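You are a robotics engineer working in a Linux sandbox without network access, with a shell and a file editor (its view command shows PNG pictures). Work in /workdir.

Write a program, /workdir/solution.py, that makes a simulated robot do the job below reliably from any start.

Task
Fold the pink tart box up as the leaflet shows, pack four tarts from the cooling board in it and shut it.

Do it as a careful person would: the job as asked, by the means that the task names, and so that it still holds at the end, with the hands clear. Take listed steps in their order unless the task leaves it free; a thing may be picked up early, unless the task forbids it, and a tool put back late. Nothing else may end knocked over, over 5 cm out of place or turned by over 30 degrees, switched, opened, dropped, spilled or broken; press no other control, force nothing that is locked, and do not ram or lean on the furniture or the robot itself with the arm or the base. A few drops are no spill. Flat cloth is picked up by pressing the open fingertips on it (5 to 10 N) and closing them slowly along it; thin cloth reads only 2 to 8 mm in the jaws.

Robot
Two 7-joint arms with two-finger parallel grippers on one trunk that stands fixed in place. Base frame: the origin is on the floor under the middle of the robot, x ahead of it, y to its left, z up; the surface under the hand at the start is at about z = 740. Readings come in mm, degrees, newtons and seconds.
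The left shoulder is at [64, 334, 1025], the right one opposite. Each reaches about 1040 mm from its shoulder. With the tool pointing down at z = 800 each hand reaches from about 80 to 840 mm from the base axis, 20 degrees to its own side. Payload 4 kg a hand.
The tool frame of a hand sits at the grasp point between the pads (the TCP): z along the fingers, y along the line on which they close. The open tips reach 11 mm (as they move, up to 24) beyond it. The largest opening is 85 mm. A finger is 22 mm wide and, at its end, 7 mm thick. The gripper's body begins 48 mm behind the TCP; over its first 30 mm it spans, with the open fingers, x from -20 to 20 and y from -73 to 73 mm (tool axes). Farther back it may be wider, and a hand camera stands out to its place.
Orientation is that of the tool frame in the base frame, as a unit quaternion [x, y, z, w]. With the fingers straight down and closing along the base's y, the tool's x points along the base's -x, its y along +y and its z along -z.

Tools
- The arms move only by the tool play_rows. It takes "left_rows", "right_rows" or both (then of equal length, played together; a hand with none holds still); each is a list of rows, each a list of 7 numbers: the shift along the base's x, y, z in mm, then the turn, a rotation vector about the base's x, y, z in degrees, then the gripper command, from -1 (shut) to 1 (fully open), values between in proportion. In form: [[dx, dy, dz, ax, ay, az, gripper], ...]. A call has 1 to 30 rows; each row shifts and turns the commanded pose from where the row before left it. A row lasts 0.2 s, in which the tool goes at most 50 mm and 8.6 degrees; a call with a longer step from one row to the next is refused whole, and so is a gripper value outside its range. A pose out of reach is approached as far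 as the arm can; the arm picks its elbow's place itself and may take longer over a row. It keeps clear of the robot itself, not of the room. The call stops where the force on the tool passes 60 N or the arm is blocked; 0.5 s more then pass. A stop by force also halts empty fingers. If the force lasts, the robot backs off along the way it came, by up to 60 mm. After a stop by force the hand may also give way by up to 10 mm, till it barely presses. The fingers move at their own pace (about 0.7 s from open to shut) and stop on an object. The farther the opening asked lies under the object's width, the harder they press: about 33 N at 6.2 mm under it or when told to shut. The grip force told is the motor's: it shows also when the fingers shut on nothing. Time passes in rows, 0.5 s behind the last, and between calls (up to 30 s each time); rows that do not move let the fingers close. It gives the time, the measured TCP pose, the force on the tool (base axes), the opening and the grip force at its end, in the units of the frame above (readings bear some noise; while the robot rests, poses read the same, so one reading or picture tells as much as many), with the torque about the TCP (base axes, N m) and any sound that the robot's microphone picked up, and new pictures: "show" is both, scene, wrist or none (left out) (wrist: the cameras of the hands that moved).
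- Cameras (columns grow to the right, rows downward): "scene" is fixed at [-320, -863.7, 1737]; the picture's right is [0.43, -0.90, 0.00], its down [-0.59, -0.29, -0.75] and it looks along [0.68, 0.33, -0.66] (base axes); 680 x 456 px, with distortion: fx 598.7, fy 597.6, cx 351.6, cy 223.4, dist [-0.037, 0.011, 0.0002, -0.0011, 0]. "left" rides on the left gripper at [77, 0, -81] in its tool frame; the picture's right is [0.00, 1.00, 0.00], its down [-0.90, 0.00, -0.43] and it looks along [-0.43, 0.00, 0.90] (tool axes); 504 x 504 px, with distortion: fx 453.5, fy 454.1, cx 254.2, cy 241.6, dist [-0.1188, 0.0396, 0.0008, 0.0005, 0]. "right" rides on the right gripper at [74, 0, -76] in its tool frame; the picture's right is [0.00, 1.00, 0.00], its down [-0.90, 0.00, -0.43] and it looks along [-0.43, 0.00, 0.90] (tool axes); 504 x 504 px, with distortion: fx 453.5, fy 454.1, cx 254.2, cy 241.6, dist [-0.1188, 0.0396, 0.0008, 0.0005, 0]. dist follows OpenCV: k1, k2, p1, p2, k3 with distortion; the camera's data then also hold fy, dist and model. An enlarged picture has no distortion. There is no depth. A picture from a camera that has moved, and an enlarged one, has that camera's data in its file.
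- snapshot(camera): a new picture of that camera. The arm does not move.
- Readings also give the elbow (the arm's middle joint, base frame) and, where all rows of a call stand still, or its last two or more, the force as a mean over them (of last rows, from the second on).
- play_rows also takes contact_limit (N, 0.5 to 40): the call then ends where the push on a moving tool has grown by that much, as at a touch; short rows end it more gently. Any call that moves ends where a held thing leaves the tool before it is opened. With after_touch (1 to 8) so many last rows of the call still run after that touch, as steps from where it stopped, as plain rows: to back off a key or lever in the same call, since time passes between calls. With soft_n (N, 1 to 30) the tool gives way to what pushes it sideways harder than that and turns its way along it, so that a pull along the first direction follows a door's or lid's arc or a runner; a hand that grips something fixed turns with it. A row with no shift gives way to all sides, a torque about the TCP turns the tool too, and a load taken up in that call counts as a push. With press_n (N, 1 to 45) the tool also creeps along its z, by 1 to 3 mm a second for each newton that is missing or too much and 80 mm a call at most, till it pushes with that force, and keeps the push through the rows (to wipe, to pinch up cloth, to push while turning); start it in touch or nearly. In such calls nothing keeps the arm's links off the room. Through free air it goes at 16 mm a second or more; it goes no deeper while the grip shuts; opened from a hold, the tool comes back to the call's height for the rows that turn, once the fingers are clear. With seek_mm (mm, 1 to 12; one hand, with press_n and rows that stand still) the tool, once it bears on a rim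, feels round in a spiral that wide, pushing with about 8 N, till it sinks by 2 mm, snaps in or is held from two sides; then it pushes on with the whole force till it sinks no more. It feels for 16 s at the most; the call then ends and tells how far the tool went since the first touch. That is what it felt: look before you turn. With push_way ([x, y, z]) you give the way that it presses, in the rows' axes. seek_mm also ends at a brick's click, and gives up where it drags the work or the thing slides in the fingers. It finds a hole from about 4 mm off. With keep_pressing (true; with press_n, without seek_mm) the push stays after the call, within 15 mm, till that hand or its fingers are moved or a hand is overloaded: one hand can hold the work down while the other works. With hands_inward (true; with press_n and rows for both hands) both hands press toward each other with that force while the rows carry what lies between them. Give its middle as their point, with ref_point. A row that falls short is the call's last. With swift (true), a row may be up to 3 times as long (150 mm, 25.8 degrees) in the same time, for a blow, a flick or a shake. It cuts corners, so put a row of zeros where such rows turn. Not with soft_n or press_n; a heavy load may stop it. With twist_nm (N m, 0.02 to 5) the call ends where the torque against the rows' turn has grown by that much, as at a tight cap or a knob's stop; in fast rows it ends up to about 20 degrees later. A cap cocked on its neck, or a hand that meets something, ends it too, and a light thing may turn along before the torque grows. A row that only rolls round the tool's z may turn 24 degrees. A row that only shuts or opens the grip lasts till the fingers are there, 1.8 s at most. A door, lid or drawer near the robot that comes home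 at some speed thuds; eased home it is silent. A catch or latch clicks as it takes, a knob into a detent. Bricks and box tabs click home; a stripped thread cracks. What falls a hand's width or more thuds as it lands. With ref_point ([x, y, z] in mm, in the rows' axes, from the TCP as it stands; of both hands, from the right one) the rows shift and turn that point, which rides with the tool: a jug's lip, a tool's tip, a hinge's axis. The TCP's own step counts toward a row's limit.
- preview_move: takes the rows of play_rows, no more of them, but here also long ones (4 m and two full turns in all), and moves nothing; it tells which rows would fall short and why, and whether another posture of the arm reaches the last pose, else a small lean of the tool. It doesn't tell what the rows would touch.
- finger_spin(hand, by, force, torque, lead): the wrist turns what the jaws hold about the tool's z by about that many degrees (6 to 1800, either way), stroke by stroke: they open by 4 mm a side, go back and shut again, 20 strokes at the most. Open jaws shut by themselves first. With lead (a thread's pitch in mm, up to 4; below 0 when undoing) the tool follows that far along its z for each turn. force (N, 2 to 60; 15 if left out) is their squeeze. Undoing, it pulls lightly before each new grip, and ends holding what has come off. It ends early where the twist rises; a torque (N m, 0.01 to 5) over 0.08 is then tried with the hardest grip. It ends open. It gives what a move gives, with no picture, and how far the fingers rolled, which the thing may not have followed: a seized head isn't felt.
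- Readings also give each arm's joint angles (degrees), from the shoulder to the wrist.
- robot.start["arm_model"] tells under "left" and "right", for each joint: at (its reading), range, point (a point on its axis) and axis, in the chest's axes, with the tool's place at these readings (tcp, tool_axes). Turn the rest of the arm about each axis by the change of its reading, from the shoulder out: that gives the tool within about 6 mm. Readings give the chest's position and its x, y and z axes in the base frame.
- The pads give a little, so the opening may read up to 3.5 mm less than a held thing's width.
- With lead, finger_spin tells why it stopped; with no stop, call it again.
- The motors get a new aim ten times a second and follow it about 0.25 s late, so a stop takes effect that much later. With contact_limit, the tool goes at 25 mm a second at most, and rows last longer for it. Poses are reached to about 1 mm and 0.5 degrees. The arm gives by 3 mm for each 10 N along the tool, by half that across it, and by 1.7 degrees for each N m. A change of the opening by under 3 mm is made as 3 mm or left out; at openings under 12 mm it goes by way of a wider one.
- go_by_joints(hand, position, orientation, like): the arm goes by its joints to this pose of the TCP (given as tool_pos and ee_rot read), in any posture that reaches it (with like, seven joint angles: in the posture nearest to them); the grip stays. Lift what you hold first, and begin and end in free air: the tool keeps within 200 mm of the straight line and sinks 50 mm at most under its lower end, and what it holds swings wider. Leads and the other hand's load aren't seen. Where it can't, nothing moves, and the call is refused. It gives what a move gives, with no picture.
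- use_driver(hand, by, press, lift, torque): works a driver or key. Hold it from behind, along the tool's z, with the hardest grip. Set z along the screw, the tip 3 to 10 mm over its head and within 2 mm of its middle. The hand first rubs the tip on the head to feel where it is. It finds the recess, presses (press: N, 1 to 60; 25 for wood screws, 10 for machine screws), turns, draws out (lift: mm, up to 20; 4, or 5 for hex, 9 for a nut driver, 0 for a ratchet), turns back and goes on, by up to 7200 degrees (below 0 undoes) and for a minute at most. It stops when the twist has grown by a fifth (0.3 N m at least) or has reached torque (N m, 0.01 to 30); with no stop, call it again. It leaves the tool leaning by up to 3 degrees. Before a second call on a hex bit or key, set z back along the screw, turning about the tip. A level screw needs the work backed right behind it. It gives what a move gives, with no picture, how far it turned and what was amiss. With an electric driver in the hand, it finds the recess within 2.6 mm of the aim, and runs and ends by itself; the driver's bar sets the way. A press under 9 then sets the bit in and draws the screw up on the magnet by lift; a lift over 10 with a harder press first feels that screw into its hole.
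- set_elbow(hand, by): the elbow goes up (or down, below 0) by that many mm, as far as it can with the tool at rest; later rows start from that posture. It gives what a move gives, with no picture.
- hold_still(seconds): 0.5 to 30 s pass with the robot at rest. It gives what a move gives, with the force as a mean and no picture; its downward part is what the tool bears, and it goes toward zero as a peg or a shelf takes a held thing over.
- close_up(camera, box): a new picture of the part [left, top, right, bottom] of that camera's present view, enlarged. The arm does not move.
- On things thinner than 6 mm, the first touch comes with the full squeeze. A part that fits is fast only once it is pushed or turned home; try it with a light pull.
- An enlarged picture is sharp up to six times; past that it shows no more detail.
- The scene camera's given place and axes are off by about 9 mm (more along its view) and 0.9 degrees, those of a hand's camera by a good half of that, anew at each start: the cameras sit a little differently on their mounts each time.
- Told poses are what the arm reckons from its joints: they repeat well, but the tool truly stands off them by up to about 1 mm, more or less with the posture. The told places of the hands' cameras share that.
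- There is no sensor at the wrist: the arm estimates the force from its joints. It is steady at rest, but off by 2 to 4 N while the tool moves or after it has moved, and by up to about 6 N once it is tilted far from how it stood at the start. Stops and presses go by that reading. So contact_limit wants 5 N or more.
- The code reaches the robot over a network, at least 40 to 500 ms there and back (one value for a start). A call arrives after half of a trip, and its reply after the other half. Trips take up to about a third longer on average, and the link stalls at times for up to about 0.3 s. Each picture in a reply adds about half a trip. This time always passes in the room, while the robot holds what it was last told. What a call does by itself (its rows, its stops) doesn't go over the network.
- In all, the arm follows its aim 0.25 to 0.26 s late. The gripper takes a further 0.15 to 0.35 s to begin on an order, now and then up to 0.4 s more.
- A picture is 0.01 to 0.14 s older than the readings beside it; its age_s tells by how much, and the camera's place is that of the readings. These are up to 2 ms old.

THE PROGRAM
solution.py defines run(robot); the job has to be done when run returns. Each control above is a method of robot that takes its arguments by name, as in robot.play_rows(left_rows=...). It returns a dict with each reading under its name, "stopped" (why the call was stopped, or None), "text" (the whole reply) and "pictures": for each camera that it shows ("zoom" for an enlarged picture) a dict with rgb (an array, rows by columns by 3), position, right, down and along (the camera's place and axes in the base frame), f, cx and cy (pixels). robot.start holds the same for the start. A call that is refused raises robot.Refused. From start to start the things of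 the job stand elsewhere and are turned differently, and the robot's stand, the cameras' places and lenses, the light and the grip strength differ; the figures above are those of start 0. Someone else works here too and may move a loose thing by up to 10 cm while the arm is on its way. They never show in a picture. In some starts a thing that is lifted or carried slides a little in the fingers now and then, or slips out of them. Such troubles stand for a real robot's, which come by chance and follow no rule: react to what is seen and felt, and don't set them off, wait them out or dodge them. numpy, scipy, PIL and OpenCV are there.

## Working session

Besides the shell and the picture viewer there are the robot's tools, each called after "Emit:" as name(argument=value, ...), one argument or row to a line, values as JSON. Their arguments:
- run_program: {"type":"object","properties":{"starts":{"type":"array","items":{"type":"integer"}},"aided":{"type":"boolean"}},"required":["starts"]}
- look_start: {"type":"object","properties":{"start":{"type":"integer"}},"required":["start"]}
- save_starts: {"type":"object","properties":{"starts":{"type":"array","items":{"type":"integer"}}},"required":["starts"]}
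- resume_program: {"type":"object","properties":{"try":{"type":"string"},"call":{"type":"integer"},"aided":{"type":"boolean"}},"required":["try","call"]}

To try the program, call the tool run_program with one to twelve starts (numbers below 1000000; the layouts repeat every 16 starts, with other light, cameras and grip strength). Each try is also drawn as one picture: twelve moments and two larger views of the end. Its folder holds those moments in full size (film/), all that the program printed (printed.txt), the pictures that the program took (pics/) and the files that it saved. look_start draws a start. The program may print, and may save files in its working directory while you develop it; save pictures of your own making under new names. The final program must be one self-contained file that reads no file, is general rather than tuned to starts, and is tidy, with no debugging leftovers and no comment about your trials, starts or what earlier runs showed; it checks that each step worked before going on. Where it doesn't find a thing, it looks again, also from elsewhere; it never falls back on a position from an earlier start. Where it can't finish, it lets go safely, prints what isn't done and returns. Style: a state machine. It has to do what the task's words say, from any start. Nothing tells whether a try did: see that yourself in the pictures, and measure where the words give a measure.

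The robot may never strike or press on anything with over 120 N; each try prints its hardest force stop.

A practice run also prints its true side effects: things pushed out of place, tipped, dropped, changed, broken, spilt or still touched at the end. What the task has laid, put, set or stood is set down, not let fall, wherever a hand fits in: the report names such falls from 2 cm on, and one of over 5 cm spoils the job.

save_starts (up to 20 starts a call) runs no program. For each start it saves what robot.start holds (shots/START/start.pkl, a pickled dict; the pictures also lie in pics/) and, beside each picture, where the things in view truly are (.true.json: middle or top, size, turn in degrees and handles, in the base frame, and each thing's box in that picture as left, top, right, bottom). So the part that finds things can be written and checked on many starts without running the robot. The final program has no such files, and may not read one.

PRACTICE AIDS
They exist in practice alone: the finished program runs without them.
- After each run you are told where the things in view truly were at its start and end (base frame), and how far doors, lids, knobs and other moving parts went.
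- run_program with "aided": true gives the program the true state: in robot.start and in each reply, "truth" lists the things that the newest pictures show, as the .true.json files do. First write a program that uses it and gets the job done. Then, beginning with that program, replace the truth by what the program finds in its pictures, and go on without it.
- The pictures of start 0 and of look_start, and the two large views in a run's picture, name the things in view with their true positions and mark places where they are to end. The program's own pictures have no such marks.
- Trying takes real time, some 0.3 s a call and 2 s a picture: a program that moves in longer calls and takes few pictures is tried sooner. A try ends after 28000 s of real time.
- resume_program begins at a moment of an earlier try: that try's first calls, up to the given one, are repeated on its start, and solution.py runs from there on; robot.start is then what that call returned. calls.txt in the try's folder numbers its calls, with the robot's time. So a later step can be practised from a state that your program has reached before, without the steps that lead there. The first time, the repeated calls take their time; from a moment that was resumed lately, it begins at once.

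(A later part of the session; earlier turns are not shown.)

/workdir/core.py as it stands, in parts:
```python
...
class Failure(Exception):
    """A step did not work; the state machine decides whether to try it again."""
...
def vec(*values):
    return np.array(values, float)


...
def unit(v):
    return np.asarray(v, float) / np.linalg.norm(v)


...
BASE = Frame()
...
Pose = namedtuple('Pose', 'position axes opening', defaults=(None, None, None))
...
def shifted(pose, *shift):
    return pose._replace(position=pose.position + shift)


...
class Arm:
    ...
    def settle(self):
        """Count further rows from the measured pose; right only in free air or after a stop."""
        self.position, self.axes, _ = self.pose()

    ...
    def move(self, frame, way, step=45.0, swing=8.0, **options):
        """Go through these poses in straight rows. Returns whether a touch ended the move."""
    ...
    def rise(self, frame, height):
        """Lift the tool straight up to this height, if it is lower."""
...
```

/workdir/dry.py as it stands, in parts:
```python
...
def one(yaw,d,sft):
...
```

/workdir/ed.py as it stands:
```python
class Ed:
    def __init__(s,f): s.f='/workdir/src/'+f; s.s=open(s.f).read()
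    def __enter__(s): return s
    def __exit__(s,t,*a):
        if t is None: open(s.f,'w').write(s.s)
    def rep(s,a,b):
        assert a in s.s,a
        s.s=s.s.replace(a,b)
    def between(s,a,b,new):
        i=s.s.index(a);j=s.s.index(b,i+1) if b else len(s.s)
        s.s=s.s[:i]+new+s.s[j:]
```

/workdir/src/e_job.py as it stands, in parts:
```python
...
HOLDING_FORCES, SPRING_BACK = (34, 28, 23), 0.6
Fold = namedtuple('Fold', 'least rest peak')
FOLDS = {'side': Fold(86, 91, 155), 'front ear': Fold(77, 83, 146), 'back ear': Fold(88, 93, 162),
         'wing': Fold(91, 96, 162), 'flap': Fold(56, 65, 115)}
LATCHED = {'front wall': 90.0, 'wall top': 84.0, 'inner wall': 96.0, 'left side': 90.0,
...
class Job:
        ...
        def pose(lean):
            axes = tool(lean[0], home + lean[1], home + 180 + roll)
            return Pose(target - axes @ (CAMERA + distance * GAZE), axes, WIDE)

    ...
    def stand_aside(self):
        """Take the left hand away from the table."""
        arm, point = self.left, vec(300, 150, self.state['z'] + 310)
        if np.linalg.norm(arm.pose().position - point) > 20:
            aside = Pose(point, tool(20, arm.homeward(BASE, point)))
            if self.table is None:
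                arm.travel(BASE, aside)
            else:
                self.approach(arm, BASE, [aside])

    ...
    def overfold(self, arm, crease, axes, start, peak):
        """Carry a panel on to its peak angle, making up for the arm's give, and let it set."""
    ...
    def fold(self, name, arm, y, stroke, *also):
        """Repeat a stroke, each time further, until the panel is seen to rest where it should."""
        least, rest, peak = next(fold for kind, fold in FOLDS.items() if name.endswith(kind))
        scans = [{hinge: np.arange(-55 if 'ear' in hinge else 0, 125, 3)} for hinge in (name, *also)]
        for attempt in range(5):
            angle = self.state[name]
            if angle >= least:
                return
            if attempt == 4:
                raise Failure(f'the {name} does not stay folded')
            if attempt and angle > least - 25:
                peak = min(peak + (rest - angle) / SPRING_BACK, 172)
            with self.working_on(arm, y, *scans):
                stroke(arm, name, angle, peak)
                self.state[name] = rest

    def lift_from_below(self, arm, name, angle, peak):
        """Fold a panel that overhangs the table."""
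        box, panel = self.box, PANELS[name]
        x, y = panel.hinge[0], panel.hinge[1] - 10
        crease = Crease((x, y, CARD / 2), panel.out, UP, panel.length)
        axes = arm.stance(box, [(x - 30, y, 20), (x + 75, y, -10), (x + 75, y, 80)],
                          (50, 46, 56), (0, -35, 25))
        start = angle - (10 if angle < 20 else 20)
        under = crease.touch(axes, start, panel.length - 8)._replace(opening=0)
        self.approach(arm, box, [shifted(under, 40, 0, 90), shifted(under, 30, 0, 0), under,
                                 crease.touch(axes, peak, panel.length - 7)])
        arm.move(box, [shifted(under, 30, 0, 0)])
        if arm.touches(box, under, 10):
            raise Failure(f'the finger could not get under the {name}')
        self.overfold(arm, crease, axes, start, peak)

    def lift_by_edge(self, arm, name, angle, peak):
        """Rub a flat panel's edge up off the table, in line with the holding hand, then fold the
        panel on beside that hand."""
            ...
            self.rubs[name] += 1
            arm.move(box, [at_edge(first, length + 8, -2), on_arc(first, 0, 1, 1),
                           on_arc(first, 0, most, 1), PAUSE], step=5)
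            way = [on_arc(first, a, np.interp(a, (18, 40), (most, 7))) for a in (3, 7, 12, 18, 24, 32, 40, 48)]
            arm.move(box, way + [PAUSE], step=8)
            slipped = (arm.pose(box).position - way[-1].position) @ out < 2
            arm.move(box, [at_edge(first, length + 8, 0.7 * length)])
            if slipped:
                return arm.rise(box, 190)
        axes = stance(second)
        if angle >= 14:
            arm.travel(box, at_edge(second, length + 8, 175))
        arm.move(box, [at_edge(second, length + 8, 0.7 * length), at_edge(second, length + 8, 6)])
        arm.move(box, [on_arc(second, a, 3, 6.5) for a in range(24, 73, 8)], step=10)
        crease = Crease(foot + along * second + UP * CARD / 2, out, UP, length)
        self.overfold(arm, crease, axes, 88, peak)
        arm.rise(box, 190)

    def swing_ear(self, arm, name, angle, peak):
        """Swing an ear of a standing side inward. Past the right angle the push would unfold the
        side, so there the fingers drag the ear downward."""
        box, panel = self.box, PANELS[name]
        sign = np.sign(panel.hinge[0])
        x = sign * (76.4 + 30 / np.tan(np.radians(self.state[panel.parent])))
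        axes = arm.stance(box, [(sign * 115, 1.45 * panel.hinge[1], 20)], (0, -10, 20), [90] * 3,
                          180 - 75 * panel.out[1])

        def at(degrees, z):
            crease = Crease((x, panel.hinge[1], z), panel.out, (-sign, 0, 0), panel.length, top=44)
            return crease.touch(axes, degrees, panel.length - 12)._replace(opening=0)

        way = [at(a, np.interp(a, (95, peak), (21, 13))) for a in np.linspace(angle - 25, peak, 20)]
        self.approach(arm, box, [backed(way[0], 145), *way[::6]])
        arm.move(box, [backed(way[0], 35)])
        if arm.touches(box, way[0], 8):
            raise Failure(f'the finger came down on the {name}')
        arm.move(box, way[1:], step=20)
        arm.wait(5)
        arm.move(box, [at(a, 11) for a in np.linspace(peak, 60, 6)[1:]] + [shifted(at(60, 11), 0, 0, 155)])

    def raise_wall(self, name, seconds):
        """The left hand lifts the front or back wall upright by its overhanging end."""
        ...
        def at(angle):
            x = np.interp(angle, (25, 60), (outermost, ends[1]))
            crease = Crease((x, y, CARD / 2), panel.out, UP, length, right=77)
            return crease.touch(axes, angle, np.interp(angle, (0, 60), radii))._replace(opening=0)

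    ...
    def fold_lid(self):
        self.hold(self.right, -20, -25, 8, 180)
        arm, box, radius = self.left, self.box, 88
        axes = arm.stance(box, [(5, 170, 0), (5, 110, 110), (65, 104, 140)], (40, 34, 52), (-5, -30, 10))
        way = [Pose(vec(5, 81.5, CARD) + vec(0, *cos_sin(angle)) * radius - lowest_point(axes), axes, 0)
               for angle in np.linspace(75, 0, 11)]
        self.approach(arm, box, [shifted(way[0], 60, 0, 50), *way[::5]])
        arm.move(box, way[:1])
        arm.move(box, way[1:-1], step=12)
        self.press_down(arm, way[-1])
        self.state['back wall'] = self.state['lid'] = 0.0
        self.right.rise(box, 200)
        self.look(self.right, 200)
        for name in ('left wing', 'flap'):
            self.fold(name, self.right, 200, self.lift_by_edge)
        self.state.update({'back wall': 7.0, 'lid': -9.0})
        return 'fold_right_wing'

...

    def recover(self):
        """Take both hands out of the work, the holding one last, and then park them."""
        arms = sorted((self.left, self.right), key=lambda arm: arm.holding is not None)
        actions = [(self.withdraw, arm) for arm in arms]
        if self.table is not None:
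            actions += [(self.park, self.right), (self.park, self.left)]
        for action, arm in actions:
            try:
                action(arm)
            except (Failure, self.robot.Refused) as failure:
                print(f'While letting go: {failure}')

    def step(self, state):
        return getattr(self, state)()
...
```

View /workdir/v/s.png

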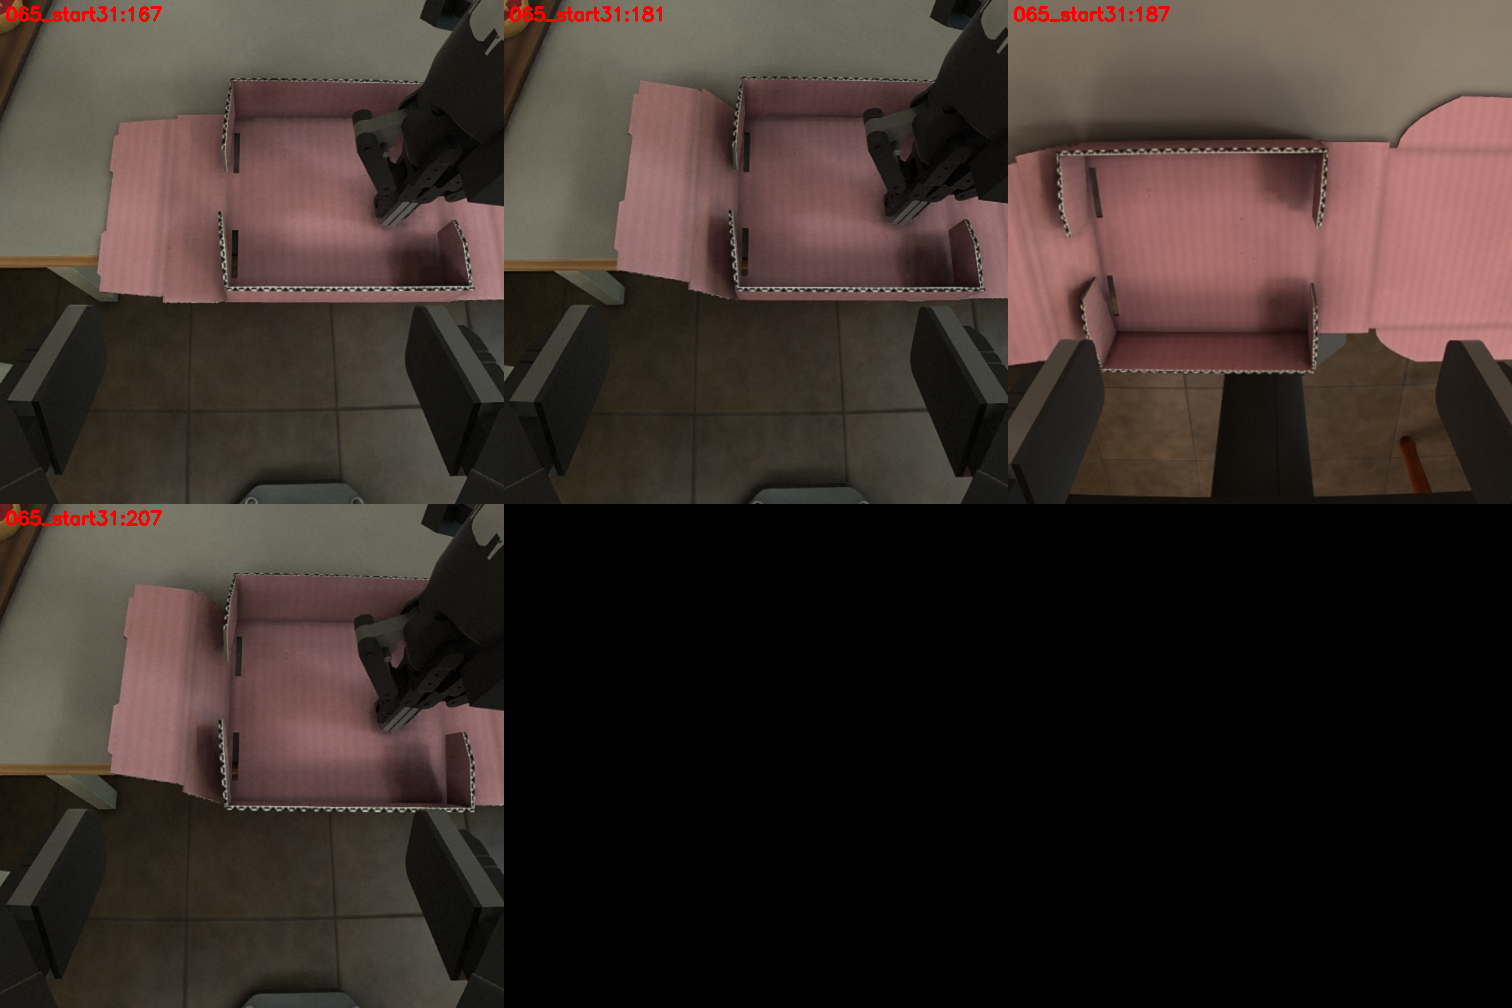

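```bash
cd /workdir && for d in runs/05[0-9]_start{2,15} runs/06[0-4]_start{2,15}; do [ -f $d/log.txt ] && echo $d && grep "raise_wall.*roll_front.* L[12][0-9] \|raise_wall.*roll_front.* L7 " $d/log.txt | cut -c1-250; done; for d in runs/065_start{19,24,27}; do grep "raise_wall.*roll_front.* L[12][0-9] \|raise_wall.*roll_front.* L7 " $d/log.txt | cut -c1-250; done; cat dry.py | head -90
```

```text
runs/050_start2
runs/053_start2
208 t388 raise_wall:1248<roll_front:1387 L21 tip[54.0, -127.4, 47.7] F[3.4, -0.5, -4.0] w0.0 j7=-102/-54/-138/130/-68/-17/-11,el529 | box[-3.3, -2.9] -1.7 FW71 WT4 IW3 LS81 LBE92 LFE85 RS82 RBE92 RFE86
210 t395 raise_wall:1250<roll_front:1387 L7 tip[113.4, -137.1, 69.4] F[-1.2, -0.4, -2.0] w0.0 j7=-92/-50/-135/138/-73/-17/-10,el551 | box[-3.3, -2.9] -2.7 FW32 LS81 LBE92 LFE84 RS82 RBE92 RFE77
runs/054_start2
runs/055_start2
runs/056_start2
219 t415 raise_wall:1317<roll_front:1493 L21 tip[52.3, -91.0, 29.6] F[2.3, -4.5, -1.2] w0.0 j7=-35/61/-43/128/51/-17/30,el493 | box[0.4, -1.5] -0.2 FW91 LS83 LBE94 LFE90 RS87 RBE90 RFE90
221 t422 raise_wall:1319<roll_front:1493 L7 tip[114.1, -148.5, 92.1] F[0.5, 1.1, -2.3] w0.0 j7=-59/58/-61/137/60/-2/24,el513 | box[-0.6, -1.6] -0.2 FW50 LS83 LBE94 LFE86 RS87 RBE90 RFE84
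runs/053_start15
runs/054_start15
159 t380 raise_wall:1307<roll_front:1474 L21 tip[50.4, -90.7, 29.0] F[-0.5, -5.1, 1.4] w0.0 j7=-40/68/-58/127/141/9/-59,el450 | box[-5.2, 6.1] 0.3 FW80 IW-3 LS80 LBE94 LFE88 RS86 RBE95 RFE88
161 t389 raise_wall:1309<roll_front:1474 L7 tip[111.7, -149.6, 89.0] F[0.3, 0.3, -0.1] w0.0 j7=-55/55/-61/137/139/0/-58,el531 | box[-5.2, 6.1] 0.3 FW44 IW-3 LS80 LBE94 LFE88 RS86 RBE95 RFE85
183 t443 raise_wall:1307<roll_front:1474 L21 tip[51.6, -91.0, 28.6] F[-0.4, -4.1, 1.5] w0.0 j7=-40/68/-58/128/144/12/-63,el449 | box[-1.0, 0.3] 0.6 FW88 IW-3 LS80 LBE94 LFE89 RS86 RBE95 RFE89
185 t451 raise_wall:1309<roll_front:1474 L7 tip[111.8, -150.3, 88.4] F[0.7, -0.1, -0.1] w0.0 j7=-54/56/-63/138/138/4/-58,el525 | box[-2.0, 0.4] 0.6 FW50 IW-3 LS80 LBE94 LFE88 RS86 RBE95 RFE85
runs/056_start15
189 t448 raise_wall:1317<roll_front:1493 L21 tip[51.8, -91.1, 30.0] F[-0.9, -4.0, 1.9] w0.0 j7=-45/72/-60/126/138/8/-50,el416 | box[-2.1, -0.7] 0.2 FW90 LS84 LBE93 LFE90 RS87 RBE93 RFE90
191 t456 raise_wall:1319<roll_front:1493 L7 tip[114.3, -148.6, 92.3] F[1.3, 0.3, -0.5] w0.0 j7=-58/58/-60/135/144/-4/-58,el512 | box[-2.1, -0.7] 0.2 FW50 LS84 LBE93 LFE86 RS87 RBE93 RFE86
runs/061_start15
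173 t422 raise_wall:1330<roll_front:1545 L21 tip[50.7, -91.2, 29.5] F[-1.1, -4.7, 1.0] w0.0g19.6 j7=-43/70/-56/124/153/3/-65,el436 | box[-3.8, 1.9] -0.1 FW85 LS86 LBE93 LFE89 RS86 RBE92 RFE89
175 t430 raise_wall:1332<roll_front:1545 L7 tip[113.0, -156.4, 95.9] F[0.3, 0.0, 0.3] w0.0g19.4 j7=-59/56/-58/133/147/-9/-59,el528 | box[-3.8, 1.9] -0.1 FW48 LS86 LBE93 LFE85 RS86 RBE92 RFE86
193 t437 raise_wall:1337<roll_front:1549 L17 tip[51.9, -97.2, 40.5] F[0.6, 0.3, -1.0] w0.0g23.8 j7=68/54/29/111/22/-35/-38,el530 | box[-1.5, 0.5] -0.7 FW88 WT2 LS88 LBE92 LFE89 RS84 RBE89 RFE89
195 t444 raise_wall:1339<roll_front:1549 L7 tip[113.5, -158.7, 86.9] F[-0.0, 2.5, -0.9] w0.0g24.2 j7=61/45/32/122/33/-42/-36,el581 | box[-1.5, 0.5] -0.7 FW49 LS88 LBE92 LFE85 RS84 RBE89 RFE84
196 t424 raise_wall:1337<roll_front:1549 L19 tip[53.3, -97.1, 38.5] F[3.0, -4.2, -1.2] w0.0g21.5 j7=70/54/29/110/21/-33/-39,el528 | box[-0.6, -0.1] -0.2 FW88 WT2 LS88 LBE92 LFE89 RS83 RBE89 RFE89
198 t432 raise_wall:1339<roll_front:1549 L7 tip[115.6, -156.2, 89.5] F[2.6, -1.6, -0.1] w0.0g21.0 j7=64/44/31/122/30/-39/-37,el585 | box[-0.6, -0.1] -0.2 FW49 LS88 LBE92 LFE85 RS83 RBE89 RFE84
173 t336 raise_wall:1337<roll_front:1549 L17 tip[51.8, -96.2, 40.4] F[-1.7, -2.5, -3.4] w0.0g19.4 j7=66/54/29/111/23/-35/-38,el531 | box[-0.4, 0.4] 0.1 FW90 WT2 LS86 LBE92 LFE90 RS85 RBE90 RFE90
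175 t343 raise_wall:1339<roll_front:1549 L7 tip[111.7, -157.5, 86.4] F[-1.2, -0.5, -0.5] w0.0g19.8 j7=59/45/31/122/33/-42/-37,el580 | box[-1.1, -0.4] 0.1 FW50 LS86 LBE92 LFE84 RS85 RBE90 RFE83
# offline dry run: strain and hand clearance for a range of shoulder places
from dv import *
import core,clear,collections
D=pickle.load(open('shots/0/start.pkl','rb'))
VERB=len(sys.argv)>1
class Fake:
    class Refused(Exception): pass
    def __init__(s): s.start={k:v for k,v in D.items() if k!='pictures'};s.r={k:v for k,v in s.start.items()};s.rep=collections.defaultdict(lambda:[999,0,999,999,0,999,999,999]);s.job=None
    def out(s): return {**s.r,'text':'heard: click, click','stopped':None}
    def play_rows(s,**k):
        fr=sys._getframe(1);names=[]
        while fr:
            if fr.f_code.co_filename.endswith('core.py') and fr.f_code.co_name not in('move','step','run','fold','approach'):
                names.append(fr.f_code.co_name+(':'+fr.f_locals['name'] if isinstance(fr.f_locals.get('name'),str) else ''))
            fr=fr.f_back
        key='/'.join(names[::-1][:2])
        for h,o in(('left','right'),('right','left')):
            if h+'_rows' not in k: continue
            arm=getattr(s.job,h)
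            Q=lambda h:(vec(*s.r[h+'_tool_pos']),Rotation.from_quat(s.r[h+'_ee_rot']).as_matrix())
            other=clear.place(clear.hand_pts(s.r[o+'_width']),*Q(o));pos,ax=Q(h);R=s.rep[key+' '+h[0]]
            if names[0]=='travel':
                g=clear.card_gap(s.job.state,s.r,{h+'_width':(k[h+'_rows'][-1][6]+1)*42.6},k);R[5]=min(R[5],g[0])
                if g[0]<12 and VERB: print('   card',key,h,g)
            for row in k[h+'_rows']:
                pos=pos+row[:3];ax=turn(row[3:6])@ax;w=(row[6]+1)*42.6
                wr=pos-ax[:,2]*WRIST;d=np.linalg.norm(wr-arm.shoulder)
                R[0]=min(R[0],d);R[1]=max(R[1],d);R[2]=min(R[2],clear.gap(clear.place(clear.hand_pts(w),pos,ax),other)[0]);R[3]=min(R[3],np.linalg.norm((wr-arm.other.shoulder)[:2]))
                H=clear.place(clear.hand_pts(w),pos,ax);R[6]=min(R[6],(np.linalg.norm(np.maximum(np.c_[H[:,0]-165,np.abs(H[:,1])-460,H[:,2]-740],0),axis=1)-H[:,3]).min())
                R[7]=min(R[7],np.linalg.norm(wr-arm.other.links(),axis=1).min())
            if w<3 and names[0]=='shut_lid' and h=='left': w=9
            s.r[h+'_tool_pos']=pos.tolist();s.r[h+'_ee_rot']=Rotation.from_matrix(ax).as_quat().tolist();s.r[h+'_width']=w
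            s.job.readings.update(s.r);q=min(arm.postures(),key=lambda a:np.abs(a[[4,6]]).max());s.r[h+'_joint angles']=q.tolist();R[4]=max(R[4],abs(q[5]));s.r[h+'_elbow']=(arm.shoulder+turn(UP*-q[0])@turn((0,q[1],0))@vec(0,0,UPPER_ARM)).tolist()
        return s.out()
    def hold_still(s,**k): return s.out()
    set_elbow=go_by_joints=hold_still
    def preview_move(s,**k): return {'text':''}
class Dry(Job):
    def picture(s,c): return None
    def touch_table(s,f,pose): s.right.move(f,[pose]);return 0
    def edge_at(s,y): return 40
def one(yaw,d,sft):
    f=Fake();j=Dry(f);f.job=j;B=Frame((0,0,740),yaw);o=j.left.shoulder-B.axes@vec(d,sft,0)
    j.state.update(x=o[0],y=o[1],yaw=yaw);j.sight.track=lambda v:True;j.table=1
    j.stand_aside();j.park(j.right);j.park(j.left);f.rep.clear()
    inner=Arm.move
    st='fold_right_side'
    while st!='check_box':
        if st=='fold_left_side': j.state.update({n:-30 for n in HINGES if 'ear' in n})
        if st in('fold_left_side','fold_lid'):
            lb=j.lift_by_edge
            j.lift_by_edge=lambda r,n,a,p:(Job.lift_by_edge(j,r,n,a,p),Job.lift_by_edge(j,r,n,20,p))
        st=j.step(st)
    j.state.update({'back wall':36,'lid':0});j.park(j.left);j.shut_lid();j.park(j.right);j.look(j.left,0)
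    return f.rep
if __name__=='__main__':
    np.set_printoptions(precision=0)
    for name,cases in(('diag',[(135,730,-90),(135,730,-160),(135,785,-227),(135,785,-90),(135,844,-120)]),('square',[(180,481,-300)])):
        reps=[one(*c) for c in cases];print(name)
        for k in reps[0]:
            A=np.array([r[k] for r in reps if k in r]);v=[A[:,0].min(),A[:,1].max(),A[:,2].min(),A[:,3].min(),A[:,4].max(),A[:,5].min(),A[:,6].min(),A[:,7].min()]
            if v[0]<262 or v[1]>712 or v[2]<22 or v[3]<140 or v[4]>108 or v[5]<14 or v[6]<25 or v[7]<140: print('  ',k,'span %.0f..%.0f hands %.0f column %.0f j6 %.0f card %.0f plate %.0f link %.0f'%tuple(v))
```

```bash
cd /workdir
python - <<'E'
from ed import Ed
with Ed('e_job.py') as e:
    e.rep("""Fold = namedtuple('Fold', 'least rest peak')
FOLDS = {'side': Fold(86, 91, 155), 'front ear': Fold(77, 83, 146), 'back ear': Fold(88, 93, 162),
         'wing': Fold(91, 96, 162), 'flap': Fold(56, 65, 115)}""",
"""Fold = namedtuple('Fold', 'least rest peak utmost')
FOLDS = {'side': Fold(86, 91, 155, 172), 'front ear': Fold(77, 83, 146, 172),
         'back ear': Fold(88, 93, 162, 172), 'wing': Fold(91, 96, 162, 172), 'flap': Fold(54, 65, 115, 126)}""")
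    e.rep("""        \"\"\"Repeat a stroke, each time further, until the panel is seen to rest where it should.\"\"\"
        least, rest, peak = next(""","""        \"\"\"Repeat a stroke until the panel is seen to rest where it should. A stroke returns whether
        it reached the peak angle; after one that did, the next goes further.\"\"\"
        least, rest, peak, utmost = next(""")
    e.rep("""        for attempt in range(5):
            angle = self.state[name]""","""        peaked = False
        for attempt in range(6):
            angle = self.state[name]""")
    e.rep("""            if attempt == 4:
                raise Failure(f'the {name} does not stay folded')
            if attempt and angle > least - 25:
                peak = min(peak + (rest - angle) / SPRING_BACK, 172)""","""            if attempt == 5:
                raise Failure(f'the {name} does not stay folded')
            if peaked and angle > least - 25:
                peak = min(peak + (rest - angle) / SPRING_BACK, utmost)""")
    e.rep("                stroke(arm, name, angle, peak)\n","                peaked = stroke(arm, name, angle, peak)\n")
    e.rep("""        self.overfold(arm, crease, axes, start, peak)

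""","""        self.overfold(arm, crease, axes, start, peak)
        return True

""")
    e.rep("""                return arm.rise(box, 190)
""","""                arm.rise(box, 190)
                return False
""")
    e.rep("""        self.overfold(arm, crease, axes, 88, peak)
        arm.rise(box, 190)
""","""        self.overfold(arm, crease, axes, 88, peak)
        arm.rise(box, 190)
        return True
""")
    e.rep("""[shifted(at(60, 11), 0, 0, 155)])
""","""[shifted(at(60, 11), 0, 0, 155)])
        return True
""")
    e.rep("np.interp(angle, (0, 60), radii)","np.interp(angle, (40, 78), radii)")
    e.rep("""        for name in ('left wing', 'flap'):
            self.fold(name, self.right, 200, self.lift_by_edge)
""","""        self.fold('left wing', self.right, 200, self.lift_by_edge)
        self.fold('flap', self.right, 275, self.lift_by_edge)
""")
    e.rep("vec(300, 150, self.state['z'] + 310)","vec(300, 300, self.state['z'] + 310)")
E
python dry.py; cat t_v.py | head -30; sed -n 225,330p src/b_sight.py
```

```text
diag
   fold_back_ears/swing_ear:right back ear r span 295..585 hands 15 column 637 j6 57 card 119 plate 136 link 218
   fold_front_ears/swing_ear:right front ear r span 394..616 hands 19 column 607 j6 71 card 122 plate 247 link 222
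   roll_front/hold l span 357..693 hands 35 column 175 j6 52 card 65 plate 162 link 124
   roll_front/tuck_inner_wall l span 417..701 hands 21 column 345 j6 72 card 33 plate 262 link 256
   fold_right_wing/lift_from_below:right wing l span 436..627 hands 19 column 166 j6 40 card 56 plate -4 link 160
square
   fold_left_side/lift_by_edge:left side r span 606..715 hands 48 column 652 j6 89 card 162 plate 392 link 353
   roll_front/raise_wall:front wall l span 261..363 hands 96 column 487 j6 51 card 69 plate 192 link 363
   roll_front/working_on l span 261..408 hands 30 column 429 j6 51 card 58 plate 240 link 250
   roll_front/tuck_inner_wall l span 262..402 hands 21 column 506 j6 57 card 33 plate 262 link 251
   fold_right_wing/lift_from_below:right wing l span 498..532 hands 19 column 192 j6 53 card 67 plate 97 link 155
   shut_lid l span 259..399 hands 33 column 459 j6 62 card 999 plate 180 link 269
from dv import *
ims=[]
for a in sys.argv[2:]:
    r,n=a.split(':');s,v,t,d=load(r,int(n));im=np.asarray(v.picture['rgb'])[...,::-1].copy()
    cv2.putText(im,a,(5,20),0,0.6,(0,0,255),2);ims.append(im)
    print(a,[(np.round(x['centre']).tolist(),x.get('yaw')) for x in d['tarts']] if sys.argv[1]=='t' else '')
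tile(ims,3)
    def locate(self, views, radius, turns):
        """Search round the present place for where the model's pink shape matches the pictures.
        Returns the share of that shape that was seen to match."""
        cell, box = 4.0, self.box
        near, wide = (np.arange(-count, count + 1) * cell for count in (92, 92 + int(radius / cell)))
        evidence, seen = 0, 0
        for view in views:
            view.mount(self.state)
            pixels = view.project(level_grid(box, wide, wide, CARD))
            evidence += view.sample(view.evidence, pixels)
            seen += view.sample(view.clear, pixels)
        evidence = (evidence / np.maximum(seen, 1)).astype(np.float32)
        targets = level_grid(box, near, near, CARD).reshape(-1, 3)
        shape = self.card.cast(Card.placements(self.state), views[0].eye, targets)[0]
        shape = shape.reshape(len(near), -1).astype(np.float32)
        template = 2 * shape - cv2.dilate(shape, np.ones((15, 15)))
        results = []
        for angle in turns:
            turned = cv2.warpAffine(
                template, cv2.getRotationMatrix2D((92, 92), -float(angle), 1), template.shape)
            _, score, _, (i, j) = cv2.minMaxLoc(cv2.matchTemplate(evidence, turned, cv2.TM_CCORR))
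            results.append((score, wide[i + 92], wide[j + 92], angle))
        score, x, y, angle = max(results)
        self.state['x'], self.state['y'], _ = box.to_base((x, y, 0))
        self.state['yaw'] = wrap(box.yaw + angle)
        return score / np.abs(template).sum()

    def track(self, view):
        """Bring the state up to a new picture, searching for the unsure hinges and, if the box is
        not where it was, ever more widely for its place. Returns whether it was recognised."""
        place, before, results = {'x': 8, 'y': 8, 'yaw': 4}, dict(self.state), []
        for search in ('here', 'near', 'far'):
            self.state.update(before)
            if search == 'far':
                self.locate([view], 130, range(-40, 41, 3))
            if search != 'here':
                self.fit([view], place, (20, 12, 6, 3))
            for ranges in self.unsure:
                self.scan(view, ranges)
            folded = {name: 3 for name in HINGES if abs(self.state[name]) > 2}
            self.fit([view], {**place, **folded}, (8, 5, 3, 2))
            share = self.fit([view], place, (2,))[0]
            results.append((share - 0.03 * len(results), dict(self.state)))
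            if share > 0.75:
                break
        self.share, state = max(results, key=lambda result: result[0])
        self.state.update(state if self.share > 0.4 else before)
        return self.share > 0.4


def colours(view, pixels):
    """Log brightness and two hues at these pixels."""
    red, green, blue = np.moveaxis(view.sample(view.rgb, pixels), -1, 0)
    total = red + green + blue + 30
    return np.dstack([np.log(total), (red - green) / total, (green - blue) / total])


class Table:
    """The table's near edge and the free room on it, from several views of the flat blank.

    Only what lies in the table's plane stays in place from view to view. The frame has its origin
    on the edge and its x axis pointing off the table.
    """

    CELL = 2.0
    SPAN = np.arange(-500, 500.1, CELL)

    def __init__(self, sight, views):
        middle = sight.box.to_base((0, 55, 0))
        self.ground = Frame(middle, bearing(-middle))
        grid = level_grid(self.ground, self.SPAN, self.SPAN)
        card = sight.card.label_at(sight.box.from_base(grid).reshape(-1, 3)).reshape(grid.shape[:2])
        away = cv2.distanceTransform((card == 0).astype(np.uint8), cv2.DIST_L2, 5) * self.CELL
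        pictures, valid = [], []
        for view in views:
            view.mount(sight.state)
            pixels = view.project(grid)
            pictures.append(colours(view, pixels))
            valid.append(cv2.erode(view.sample(view.clear, pixels), np.ones((5, 5))) > 0.99)
        pictures, valid = np.array(pictures), np.array(valid) & (away > 7)
        beside = valid & (away < 30)
        pictures -= np.median(pictures[beside], 0)
        hue = np.linalg.norm(pictures[..., 1:], axis=-1)
        plain = np.exp(-(hue / 0.035) ** 2 - (pictures[..., 0] / 0.45) ** 2)
        plain = np.where(valid, plain, 0).sum(0) / np.maximum(valid.sum(0), 1)
        self.frame = self.find_edge(pictures, valid, plain)
        coloured = np.where(valid, hue > 0.06, True).all(0) & valid.any(0)
        coloured &= self.frame.from_base(grid)[..., 0] < -5
        coloured = cv2.morphologyEx(coloured.astype(np.uint8), cv2.MORPH_OPEN, np.ones((4, 4)))
        self.room = np.minimum(cv2.distanceTransform(1 - coloured, cv2.DIST_L2, 5) * self.CELL, 500)

    def find_edge(self, pictures, valid, plain):
        pictures = [cv2.GaussianBlur(picture * (1, 4, 4), (0, 0), 1.0) for picture in pictures]
        down, right = np.array([np.gradient(picture, axis=(0, 1)) for picture in pictures]).swapaxes(0, 1)
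        steps = np.sqrt((down ** 2 + right ** 2).sum(-1))
        steps = np.where(valid, steps, np.inf).min(0)
        rows, columns = np.nonzero((valid.sum(0) >= 2) & (steps > 0.015))
        twice = ((right + 1j * down) ** 2).sum(-1)[:, rows, columns]
        facing = np.angle((twice / (np.abs(twice) + 1e-4) * valid[:, rows, columns]).sum(0)) / 2
        inner = np.stack([columns - 5 * np.cos(facing), rows - 5 * np.sin(facing)], 1)
        strength = np.tanh(steps[rows, columns] / 0.06) * View.sample(plain.astype(np.float32), inner)
        points = np.stack([self.SPAN[columns], self.SPAN[rows]], 1)
        lines = []
        for angle in np.arange(-65, 65, 0.5):
            offsets = points @ cos_sin(angle)
            weights = strength * np.cos(facing - np.radians(angle)) ** 16 * (offsets > 15)
```

```bash
cd /workdir && python - <<'E'
from ed import Ed
with Ed('e_job.py') as e:
    e.rep("""    def recover(self):""","""    def make_room(self, arm):
        \"\"\"Move a hand that is in free air away from the other one.\"\"\"
        arm.settle()
        if arm.pose(self.box).position[2] > 120:
            arm.move(BASE, [Pose(arm.position + 100 * unit((arm.position - arm.other.position) * (1, 1, 0)))])

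    def recover(self):""")
    e.rep("""            try:
                action(arm)
            except (Failure, self.robot.Refused) as failure:
                print(f'While letting go: {failure}')
""","""            for hindered in (False, True):
                try:
                    if hindered:
                        self.make_room(arm.other)
                    action(arm)
                    break
                except (Failure, self.robot.Refused) as failure:
                    print(f'While letting go: {failure}')
""")
E
python dry.py >/dev/null && cat solution.py
```

```text
import sys;sys.path.insert(0,'/workdir')
from devrun import go
def run(robot): go(robot,quiet=True)
```

Emit:
run_program(
  starts=[34,47,42,16,17,20,25,30,21,22,23,45],
  aided=true,
)

```text
start 34: the program ran to its end; ended at 1122 s after 585 calls; force stops 0; side effects: none; picture: runs/066_start34/film.png
truly, at the start (base frame, mm): pink tart box middle [645.0, 78.0, 741.0], turned -175.0 degrees; tart middle [762.0, 302.0, 759.0], turned 126.0 degrees; pink tart box inside top [646.0, 76.0, 743.0], turned -175.0 degrees; tart middle [679.0, 304.0, 759.0], turned 163.0 degrees; tart middle [596.0, 305.0, 759.0], turned -160.0 degrees; tart middle [845.0, 301.0, 759.0], turned 89.0 degrees; pink tart box right back ear middle [557.0, -33.0, 741.0], turned to 0.0 degrees (shut 90.0, open 0.0); pink tart box right side middle [548.0, 69.0, 741.0], turned to 0.0 degrees (shut 90.0, open 0.0); pink tart box inner wall middle [632.0, 230.0, 741.0], turned to 0.0 degrees (shut 90.0, open 0.0); pink tart box right front ear middle [539.0, 174.0, 741.0], turned to -0.0 degrees (shut 90.0, open 0.0); pink tart box wall top middle [634.0, 205.0, 741.0],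 turned to 0.0 degrees (shut 90.0, open 0.0); pink tart box right lid wing middle [576.0, -134.0, 741.0], turned to 0.0 degrees (shut 90.0, open 0.0); cooling board middle [720.0, 303.0, 745.0], turned 89.0 degrees; pink tart box front wall middle [636.0, 180.0, 741.0], turned to -0.0 degrees (shut 90.0, open 0.0); pink tart box back wall middle [655.0, -25.0, 741.0], turned to -0.0 degrees (shut 90.0, open 0.0); pink tart box left front ear middle [734.0, 191.0, 741.0], turned to -0.0 degrees (shut 90.0, open 0.0)
truly, at the end (base frame, mm): pink tart box middle [592.0, 41.0, 741.0], turned -179.0 degrees; pink tart box inside top [592.0, 39.0, 743.0], turned -179.0 degrees; pink tart box right side middle [515.0, 40.0, 763.0], turned to 90.2 degrees (shut 90.0, open 0.0); pink tart box right lid wing middle [521.0, 35.0, 768.0], turned to 94.8 degrees (shut 90.0, open 0.0); pink tart box wall top middle [590.0, 119.0, 785.0], turned to 81.3 degrees (shut 90.0, open 0.0); pink tart box lid flap middle [591.0, 111.0, 766.0], turned to 86.3 degrees (shut 90.0, open 0.0); pink tart box inner wall middle [591.0, 115.0, 764.0], turned to 97.7 degrees (shut 90.0, open 0.0); pink tart box front wall middle [590.0, 123.0, 763.0], turned to 89.4 degrees (shut 90.0, open 0.0); pink tart box lid middle [592.0, 34.0, 784.0], turned to 93.2 degrees (shut 90.0, open 0.0); pink tart box right back ear middle [541.0, -38.0, 763.0], turned to 89.4 degrees (shut 90.0, open 0.0); crate end middle [720.0, -314.0, 810.0], turned -90.0 degrees; pink tart box back wall middle [593.0, -42.0, 763.0], turned to 87.1 degrees (shut 90.0, open 0.0); crate end middle [720.0, -352.0, 810.0], turned -90.0 degrees; pink tart box left back ear middle [645.0, -37.0, 763.0], turned to 89.4 degrees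 (shut 90.0, open 0.0); pink tart box left lid wing middle [662.0, 37.0, 768.0], turned to 96.1 degrees (shut 90.0, open 0.0); pink tart box left side middle [668.0, 42.0, 763.0], turned to 90.6 degrees (shut 90.0, open 0.0)
truly, parts that move: pink tart box right back ear turns from 90 (shut) to 0 (open) degrees: 0 at the start, -67.1 to 157.7 on the way, 89.4 at the end; pink tart box right side turns from 90 (shut) to 0 (open) degrees: 0 at the start, -0.1 to 157 on the way, 90.2 at the end; pink tart box inner wall turns from 90 (shut) to 0 (open) degrees: 0 at the start, 0 to 109.4 on the way, 97.7 at the end; pink tart box right front ear turns from 90 (shut) to 0 (open) degrees: -0 at the start, -67.2 to 143.9 on the way, 89.6 at the end; pink tart box wall top turns from 90 (shut) to 0 (open) degrees: 0 at the start, 0 to 97.8 on the way, 81.3 at the end; pink tart box right lid wing turns from 90 (shut) to 0 (open) degrees: 0 at the start, 0 to 162.3 on the way, 94.8 at the end; pink tart box front wall turns from 90 (shut) to 0 (open) degrees: -0 at the start, -0 to 90.8 on the way, 89.4 at the end; pink tart box back wall turns from 90 (shut) to 0 (open) degrees: -0 at the start, -0 to 90.6 on the way, 87.1 at the end
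c168 fold_front_ears: the box has left its place at the edge
c229 roll_front: the finger could not get under the front wall
c253 roll_front: the finger could not get under the front wall
end c585 t1122 real 804s err[-0.3, -2.2, 0.7] 0.3 LBE96/89 | FW89 WT81 IW98 BW87 LID93 FL86 LS91 LBE89 LFE90 LW96 RS90 RBE89 RFE90 RW95

start 47: the program ran to its end; ended at 938 s after 499 calls; force stops 0; side effects: none; picture: runs/066_start47/film.png
truly, at the start (base frame, mm): pink tart box middle [663.0, 34.0, 741.0], turned -178.0 degrees; tart middle [734.0, 330.0, 759.0], turned 117.0 degrees; pink tart box inside top [663.0, 32.0, 743.0], turned -178.0 degrees; tart middle [570.0, 358.0, 759.0], turned -169.0 degrees; tart middle [816.0, 316.0, 759.0], turned 80.0 degrees; tart middle [652.0, 344.0, 759.0], turned 154.0 degrees; pink tart box right back ear middle [569.0, -73.0, 741.0], turned to 0.0 degrees (shut 90.0, open 0.0); spindle cap middle [450.0, 590.0, 748.0], turned 0.0 degrees; pink tart box right lid wing middle [583.0, -174.0, 741.0], turned to 0.0 degrees (shut 90.0, open 0.0); pink tart box right side middle [565.0, 29.0, 741.0], turned to 0.0 degrees (shut 90.0, open 0.0); pink tart box back wall middle [667.0, -70.0, 741.0], turned to -0.0 degrees (shut 90.0, open 0.0); pink tart box lid middle [671.0, -168.0, 741.0], turned to 0.0 degrees (shut 90.0, open 0.0); cooling board middle [692.0, 337.0, 745.0], turned 80.0 degrees; pink tart box lid flap middle [675.0, -261.0, 741.0], turned to 0.0 degrees (shut 90.0, open 0.0); press beam middle [460.0, 750.0, 749.0], turned 90.0 degrees; pink tart box right front ear middle [560.0, 135.0, 741.0], turned to -0.0 degrees (shut 90.0, open 0.0)
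truly, at the end (base frame, mm): pink tart box middle [592.0, 33.0, 741.0], turned -180.0 degrees; pink tart box inside top [592.0, 31.0, 743.0], turned -180.0 degrees; pink tart box right side middle [515.0, 32.0, 763.0], turned to 89.1 degrees (shut 90.0, open 0.0); pink tart box right lid wing middle [522.0, 28.0, 768.0], turned to 94.7 degrees (shut 90.0, open 0.0); pink tart box right front ear middle [542.0, 111.0, 763.0], turned to 89.5 degrees (shut 90.0, open 0.0); pink tart box wall top middle [592.0, 111.0, 785.0], turned to 78.2 degrees (shut 90.0, open 0.0); pink tart box lid flap middle [592.0, 103.0, 767.0], turned to 86.6 degrees (shut 90.0, open 0.0); pink tart box inner wall middle [592.0, 107.0, 765.0], turned to 100.7 degrees (shut 90.0, open 0.0); pink tart box front wall middle [592.0, 114.0, 763.0], turned to 89.5 degrees (shut 90.0, open 0.0); pink tart box lid middle [592.0, 25.0, 785.0], turned to 92.9 degrees (shut 90.0, open 0.0); pink tart box right back ear middle [540.0, -46.0, 763.0], turned to 89.5 degrees (shut 90.0, open 0.0); crate end middle [720.0, -314.0, 810.0], turned -90.0 degrees; pink tart box back wall middle [593.0, -50.0, 763.0], turned to 87.1 degrees (shut 90.0, open 0.0); crate end middle [720.0, -352.0, 810.0], turned -90.0 degrees; pink tart box left back ear middle [645.0, -46.0, 763.0], turned to 89.5 degrees (shut 90.0, open 0.0); pink tart box left lid wing middle [663.0, 29.0, 768.0], turned to 94.0 degrees (shut 90.0, open 0.0)
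truly, parts that move: pink tart box right back ear turns from 90 (shut) to 0 (open) degrees: 0 at the start, -65.4 to 155.3 on the way, 89.5 at the end; pink tart box right lid wing turns from 90 (shut) to 0 (open) degrees: 0 at the start, 0 to 164.3 on the way, 94.7 at the end; pink tart box right side turns from 90 (shut) to 0 (open) degrees: 0 at the start, 0 to 156.3 on the way, 89.1 at the end; pink tart box back wall turns from 90 (shut) to 0 (open) degrees: -0 at the start, -0 to 90.6 on the way, 87.1 at the end; pink tart box lid turns from 90 (shut) to 0 (open) degrees: 0 at the start, -2.4 to 92.9 on the way, 92.9 at the end; pink tart box lid flap turns from 90 (shut) to 0 (open) degrees: 0 at the start, 0 to 112.7 on the way, 86.6 at the end; pink tart box right front ear turns from 90 (shut) to 0 (open) degrees: -0 at the start, -65.5 to 144 on the way, 89.5 at the end; pink tart box left back ear turns from 90 (shut) to 0 (open) degrees: 0 at the start, -29.7 to 160 on the way, 89.5 at the end
c425 pick_tart: the tart is not in the fingers
end c499 t938 real 748s err[0.3, -0.4, 0.9] -0.5 IW96/101 LS92/89 LBE93/90 | FW90 WT78 IW101 BW87 LID93 FL87 LS89 LBE90 LFE90 LW94 RS89 RBE90 RFE90 RW95

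start 42: the program ran to its end; ended at 972 s after 512 calls; force stops 0; side effects: none; picture: runs/066_start42/film.png
truly, at the start (base frame, mm): pink tart box middle [564.0, -453.0, 741.0], turned 141.0 degrees; tart middle [765.0, -262.0, 759.0], turned 71.0 degrees; pink tart box inside top [563.0, -454.0, 743.0], turned 141.0 degrees; tart middle [719.0, -193.0, 759.0], turned 108.0 degrees; tart middle [674.0, -124.0, 759.0], turned 145.0 degrees; tart middle [811.0, -331.0, 759.0], turned 34.0 degrees; pink tart box back wall middle [499.0, -533.0, 741.0], turned to -0.0 degrees (shut 90.0, open 0.0); pink tart box right back ear middle [424.0, -471.0, 741.0], turned to 0.0 degrees (shut 90.0, open 0.0); pink tart box right side middle [488.0, -391.0, 741.0], turned to 0.0 degrees (shut 90.0, open 0.0); pink tart box lid middle [438.0, -610.0, 741.0], turned to 0.0 degrees (shut 90.0, open 0.0); pink tart box left back ear middle [576.0, -594.0, 741.0], turned to 0.0 degrees (shut 90.0, open 0.0); pink tart box right lid wing middle [367.0, -556.0, 741.0], turned to 0.0 degrees (shut 90.0, open 0.0); pink tart box left side middle [641.0, -514.0, 741.0], turned to 0.0 degrees (shut 90.0, open 0.0); pink tart box front wall middle [629.0, -372.0, 741.0], turned to -0.0 degrees (shut 90.0, open 0.0); pink tart box left lid wing middle [505.0, -667.0, 741.0], turned to 0.0 degrees (shut 90.0, open 0.0); pink tart box right front ear middle [554.0, -309.0, 741.0], turned to -0.0 degrees (shut 90.0, open 0.0)
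truly, at the end (base frame, mm): pink tart box middle [532.0, -310.0, 741.0], turned 135.0 degrees; pink tart box inside top [531.0, -311.0, 743.0], turned 135.0 degrees; pink tart box right side middle [478.0, -255.0, 763.0], turned to 89.4 degrees (shut 90.0, open 0.0); pink tart box right lid wing middle [480.0, -263.0, 767.0], turned to 95.8 degrees (shut 90.0, open 0.0); pink tart box right front ear middle [553.0, -219.0, 763.0], turned to 89.5 degrees (shut 90.0, open 0.0); pink tart box wall top middle [588.0, -255.0, 785.0], turned to 82.3 degrees (shut 90.0, open 0.0); pink tart box lid flap middle [582.0, -260.0, 765.0], turned to 85.9 degrees (shut 90.0, open 0.0); pink tart box inner wall middle [585.0, -257.0, 764.0], turned to 96.6 degrees (shut 90.0, open 0.0); pink tart box front wall middle [591.0, -252.0, 763.0], turned to 89.4 degrees (shut 90.0, open 0.0); pink tart box lid middle [527.0, -315.0, 783.0], turned to 93.6 degrees (shut 90.0, open 0.0); pink tart box right back ear middle [440.0, -328.0, 763.0], turned to 89.3 degrees (shut 90.0, open 0.0); pink tart box back wall middle [474.0, -368.0, 763.0], turned to 87.1 degrees (shut 90.0, open 0.0); pink tart box left back ear middle [514.0, -402.0, 763.0], turned to 89.4 degrees (shut 90.0, open 0.0); pink tart box left lid wing middle [579.0, -363.0, 767.0], turned to 96.4 degrees (shut 90.0, open 0.0); pink tart box left side middle [586.0, -364.0, 763.0], turned to 90.1 degrees (shut 90.0, open 0.0); crate end middle [287.0, -731.0, 810.0], turned -135.0 degrees
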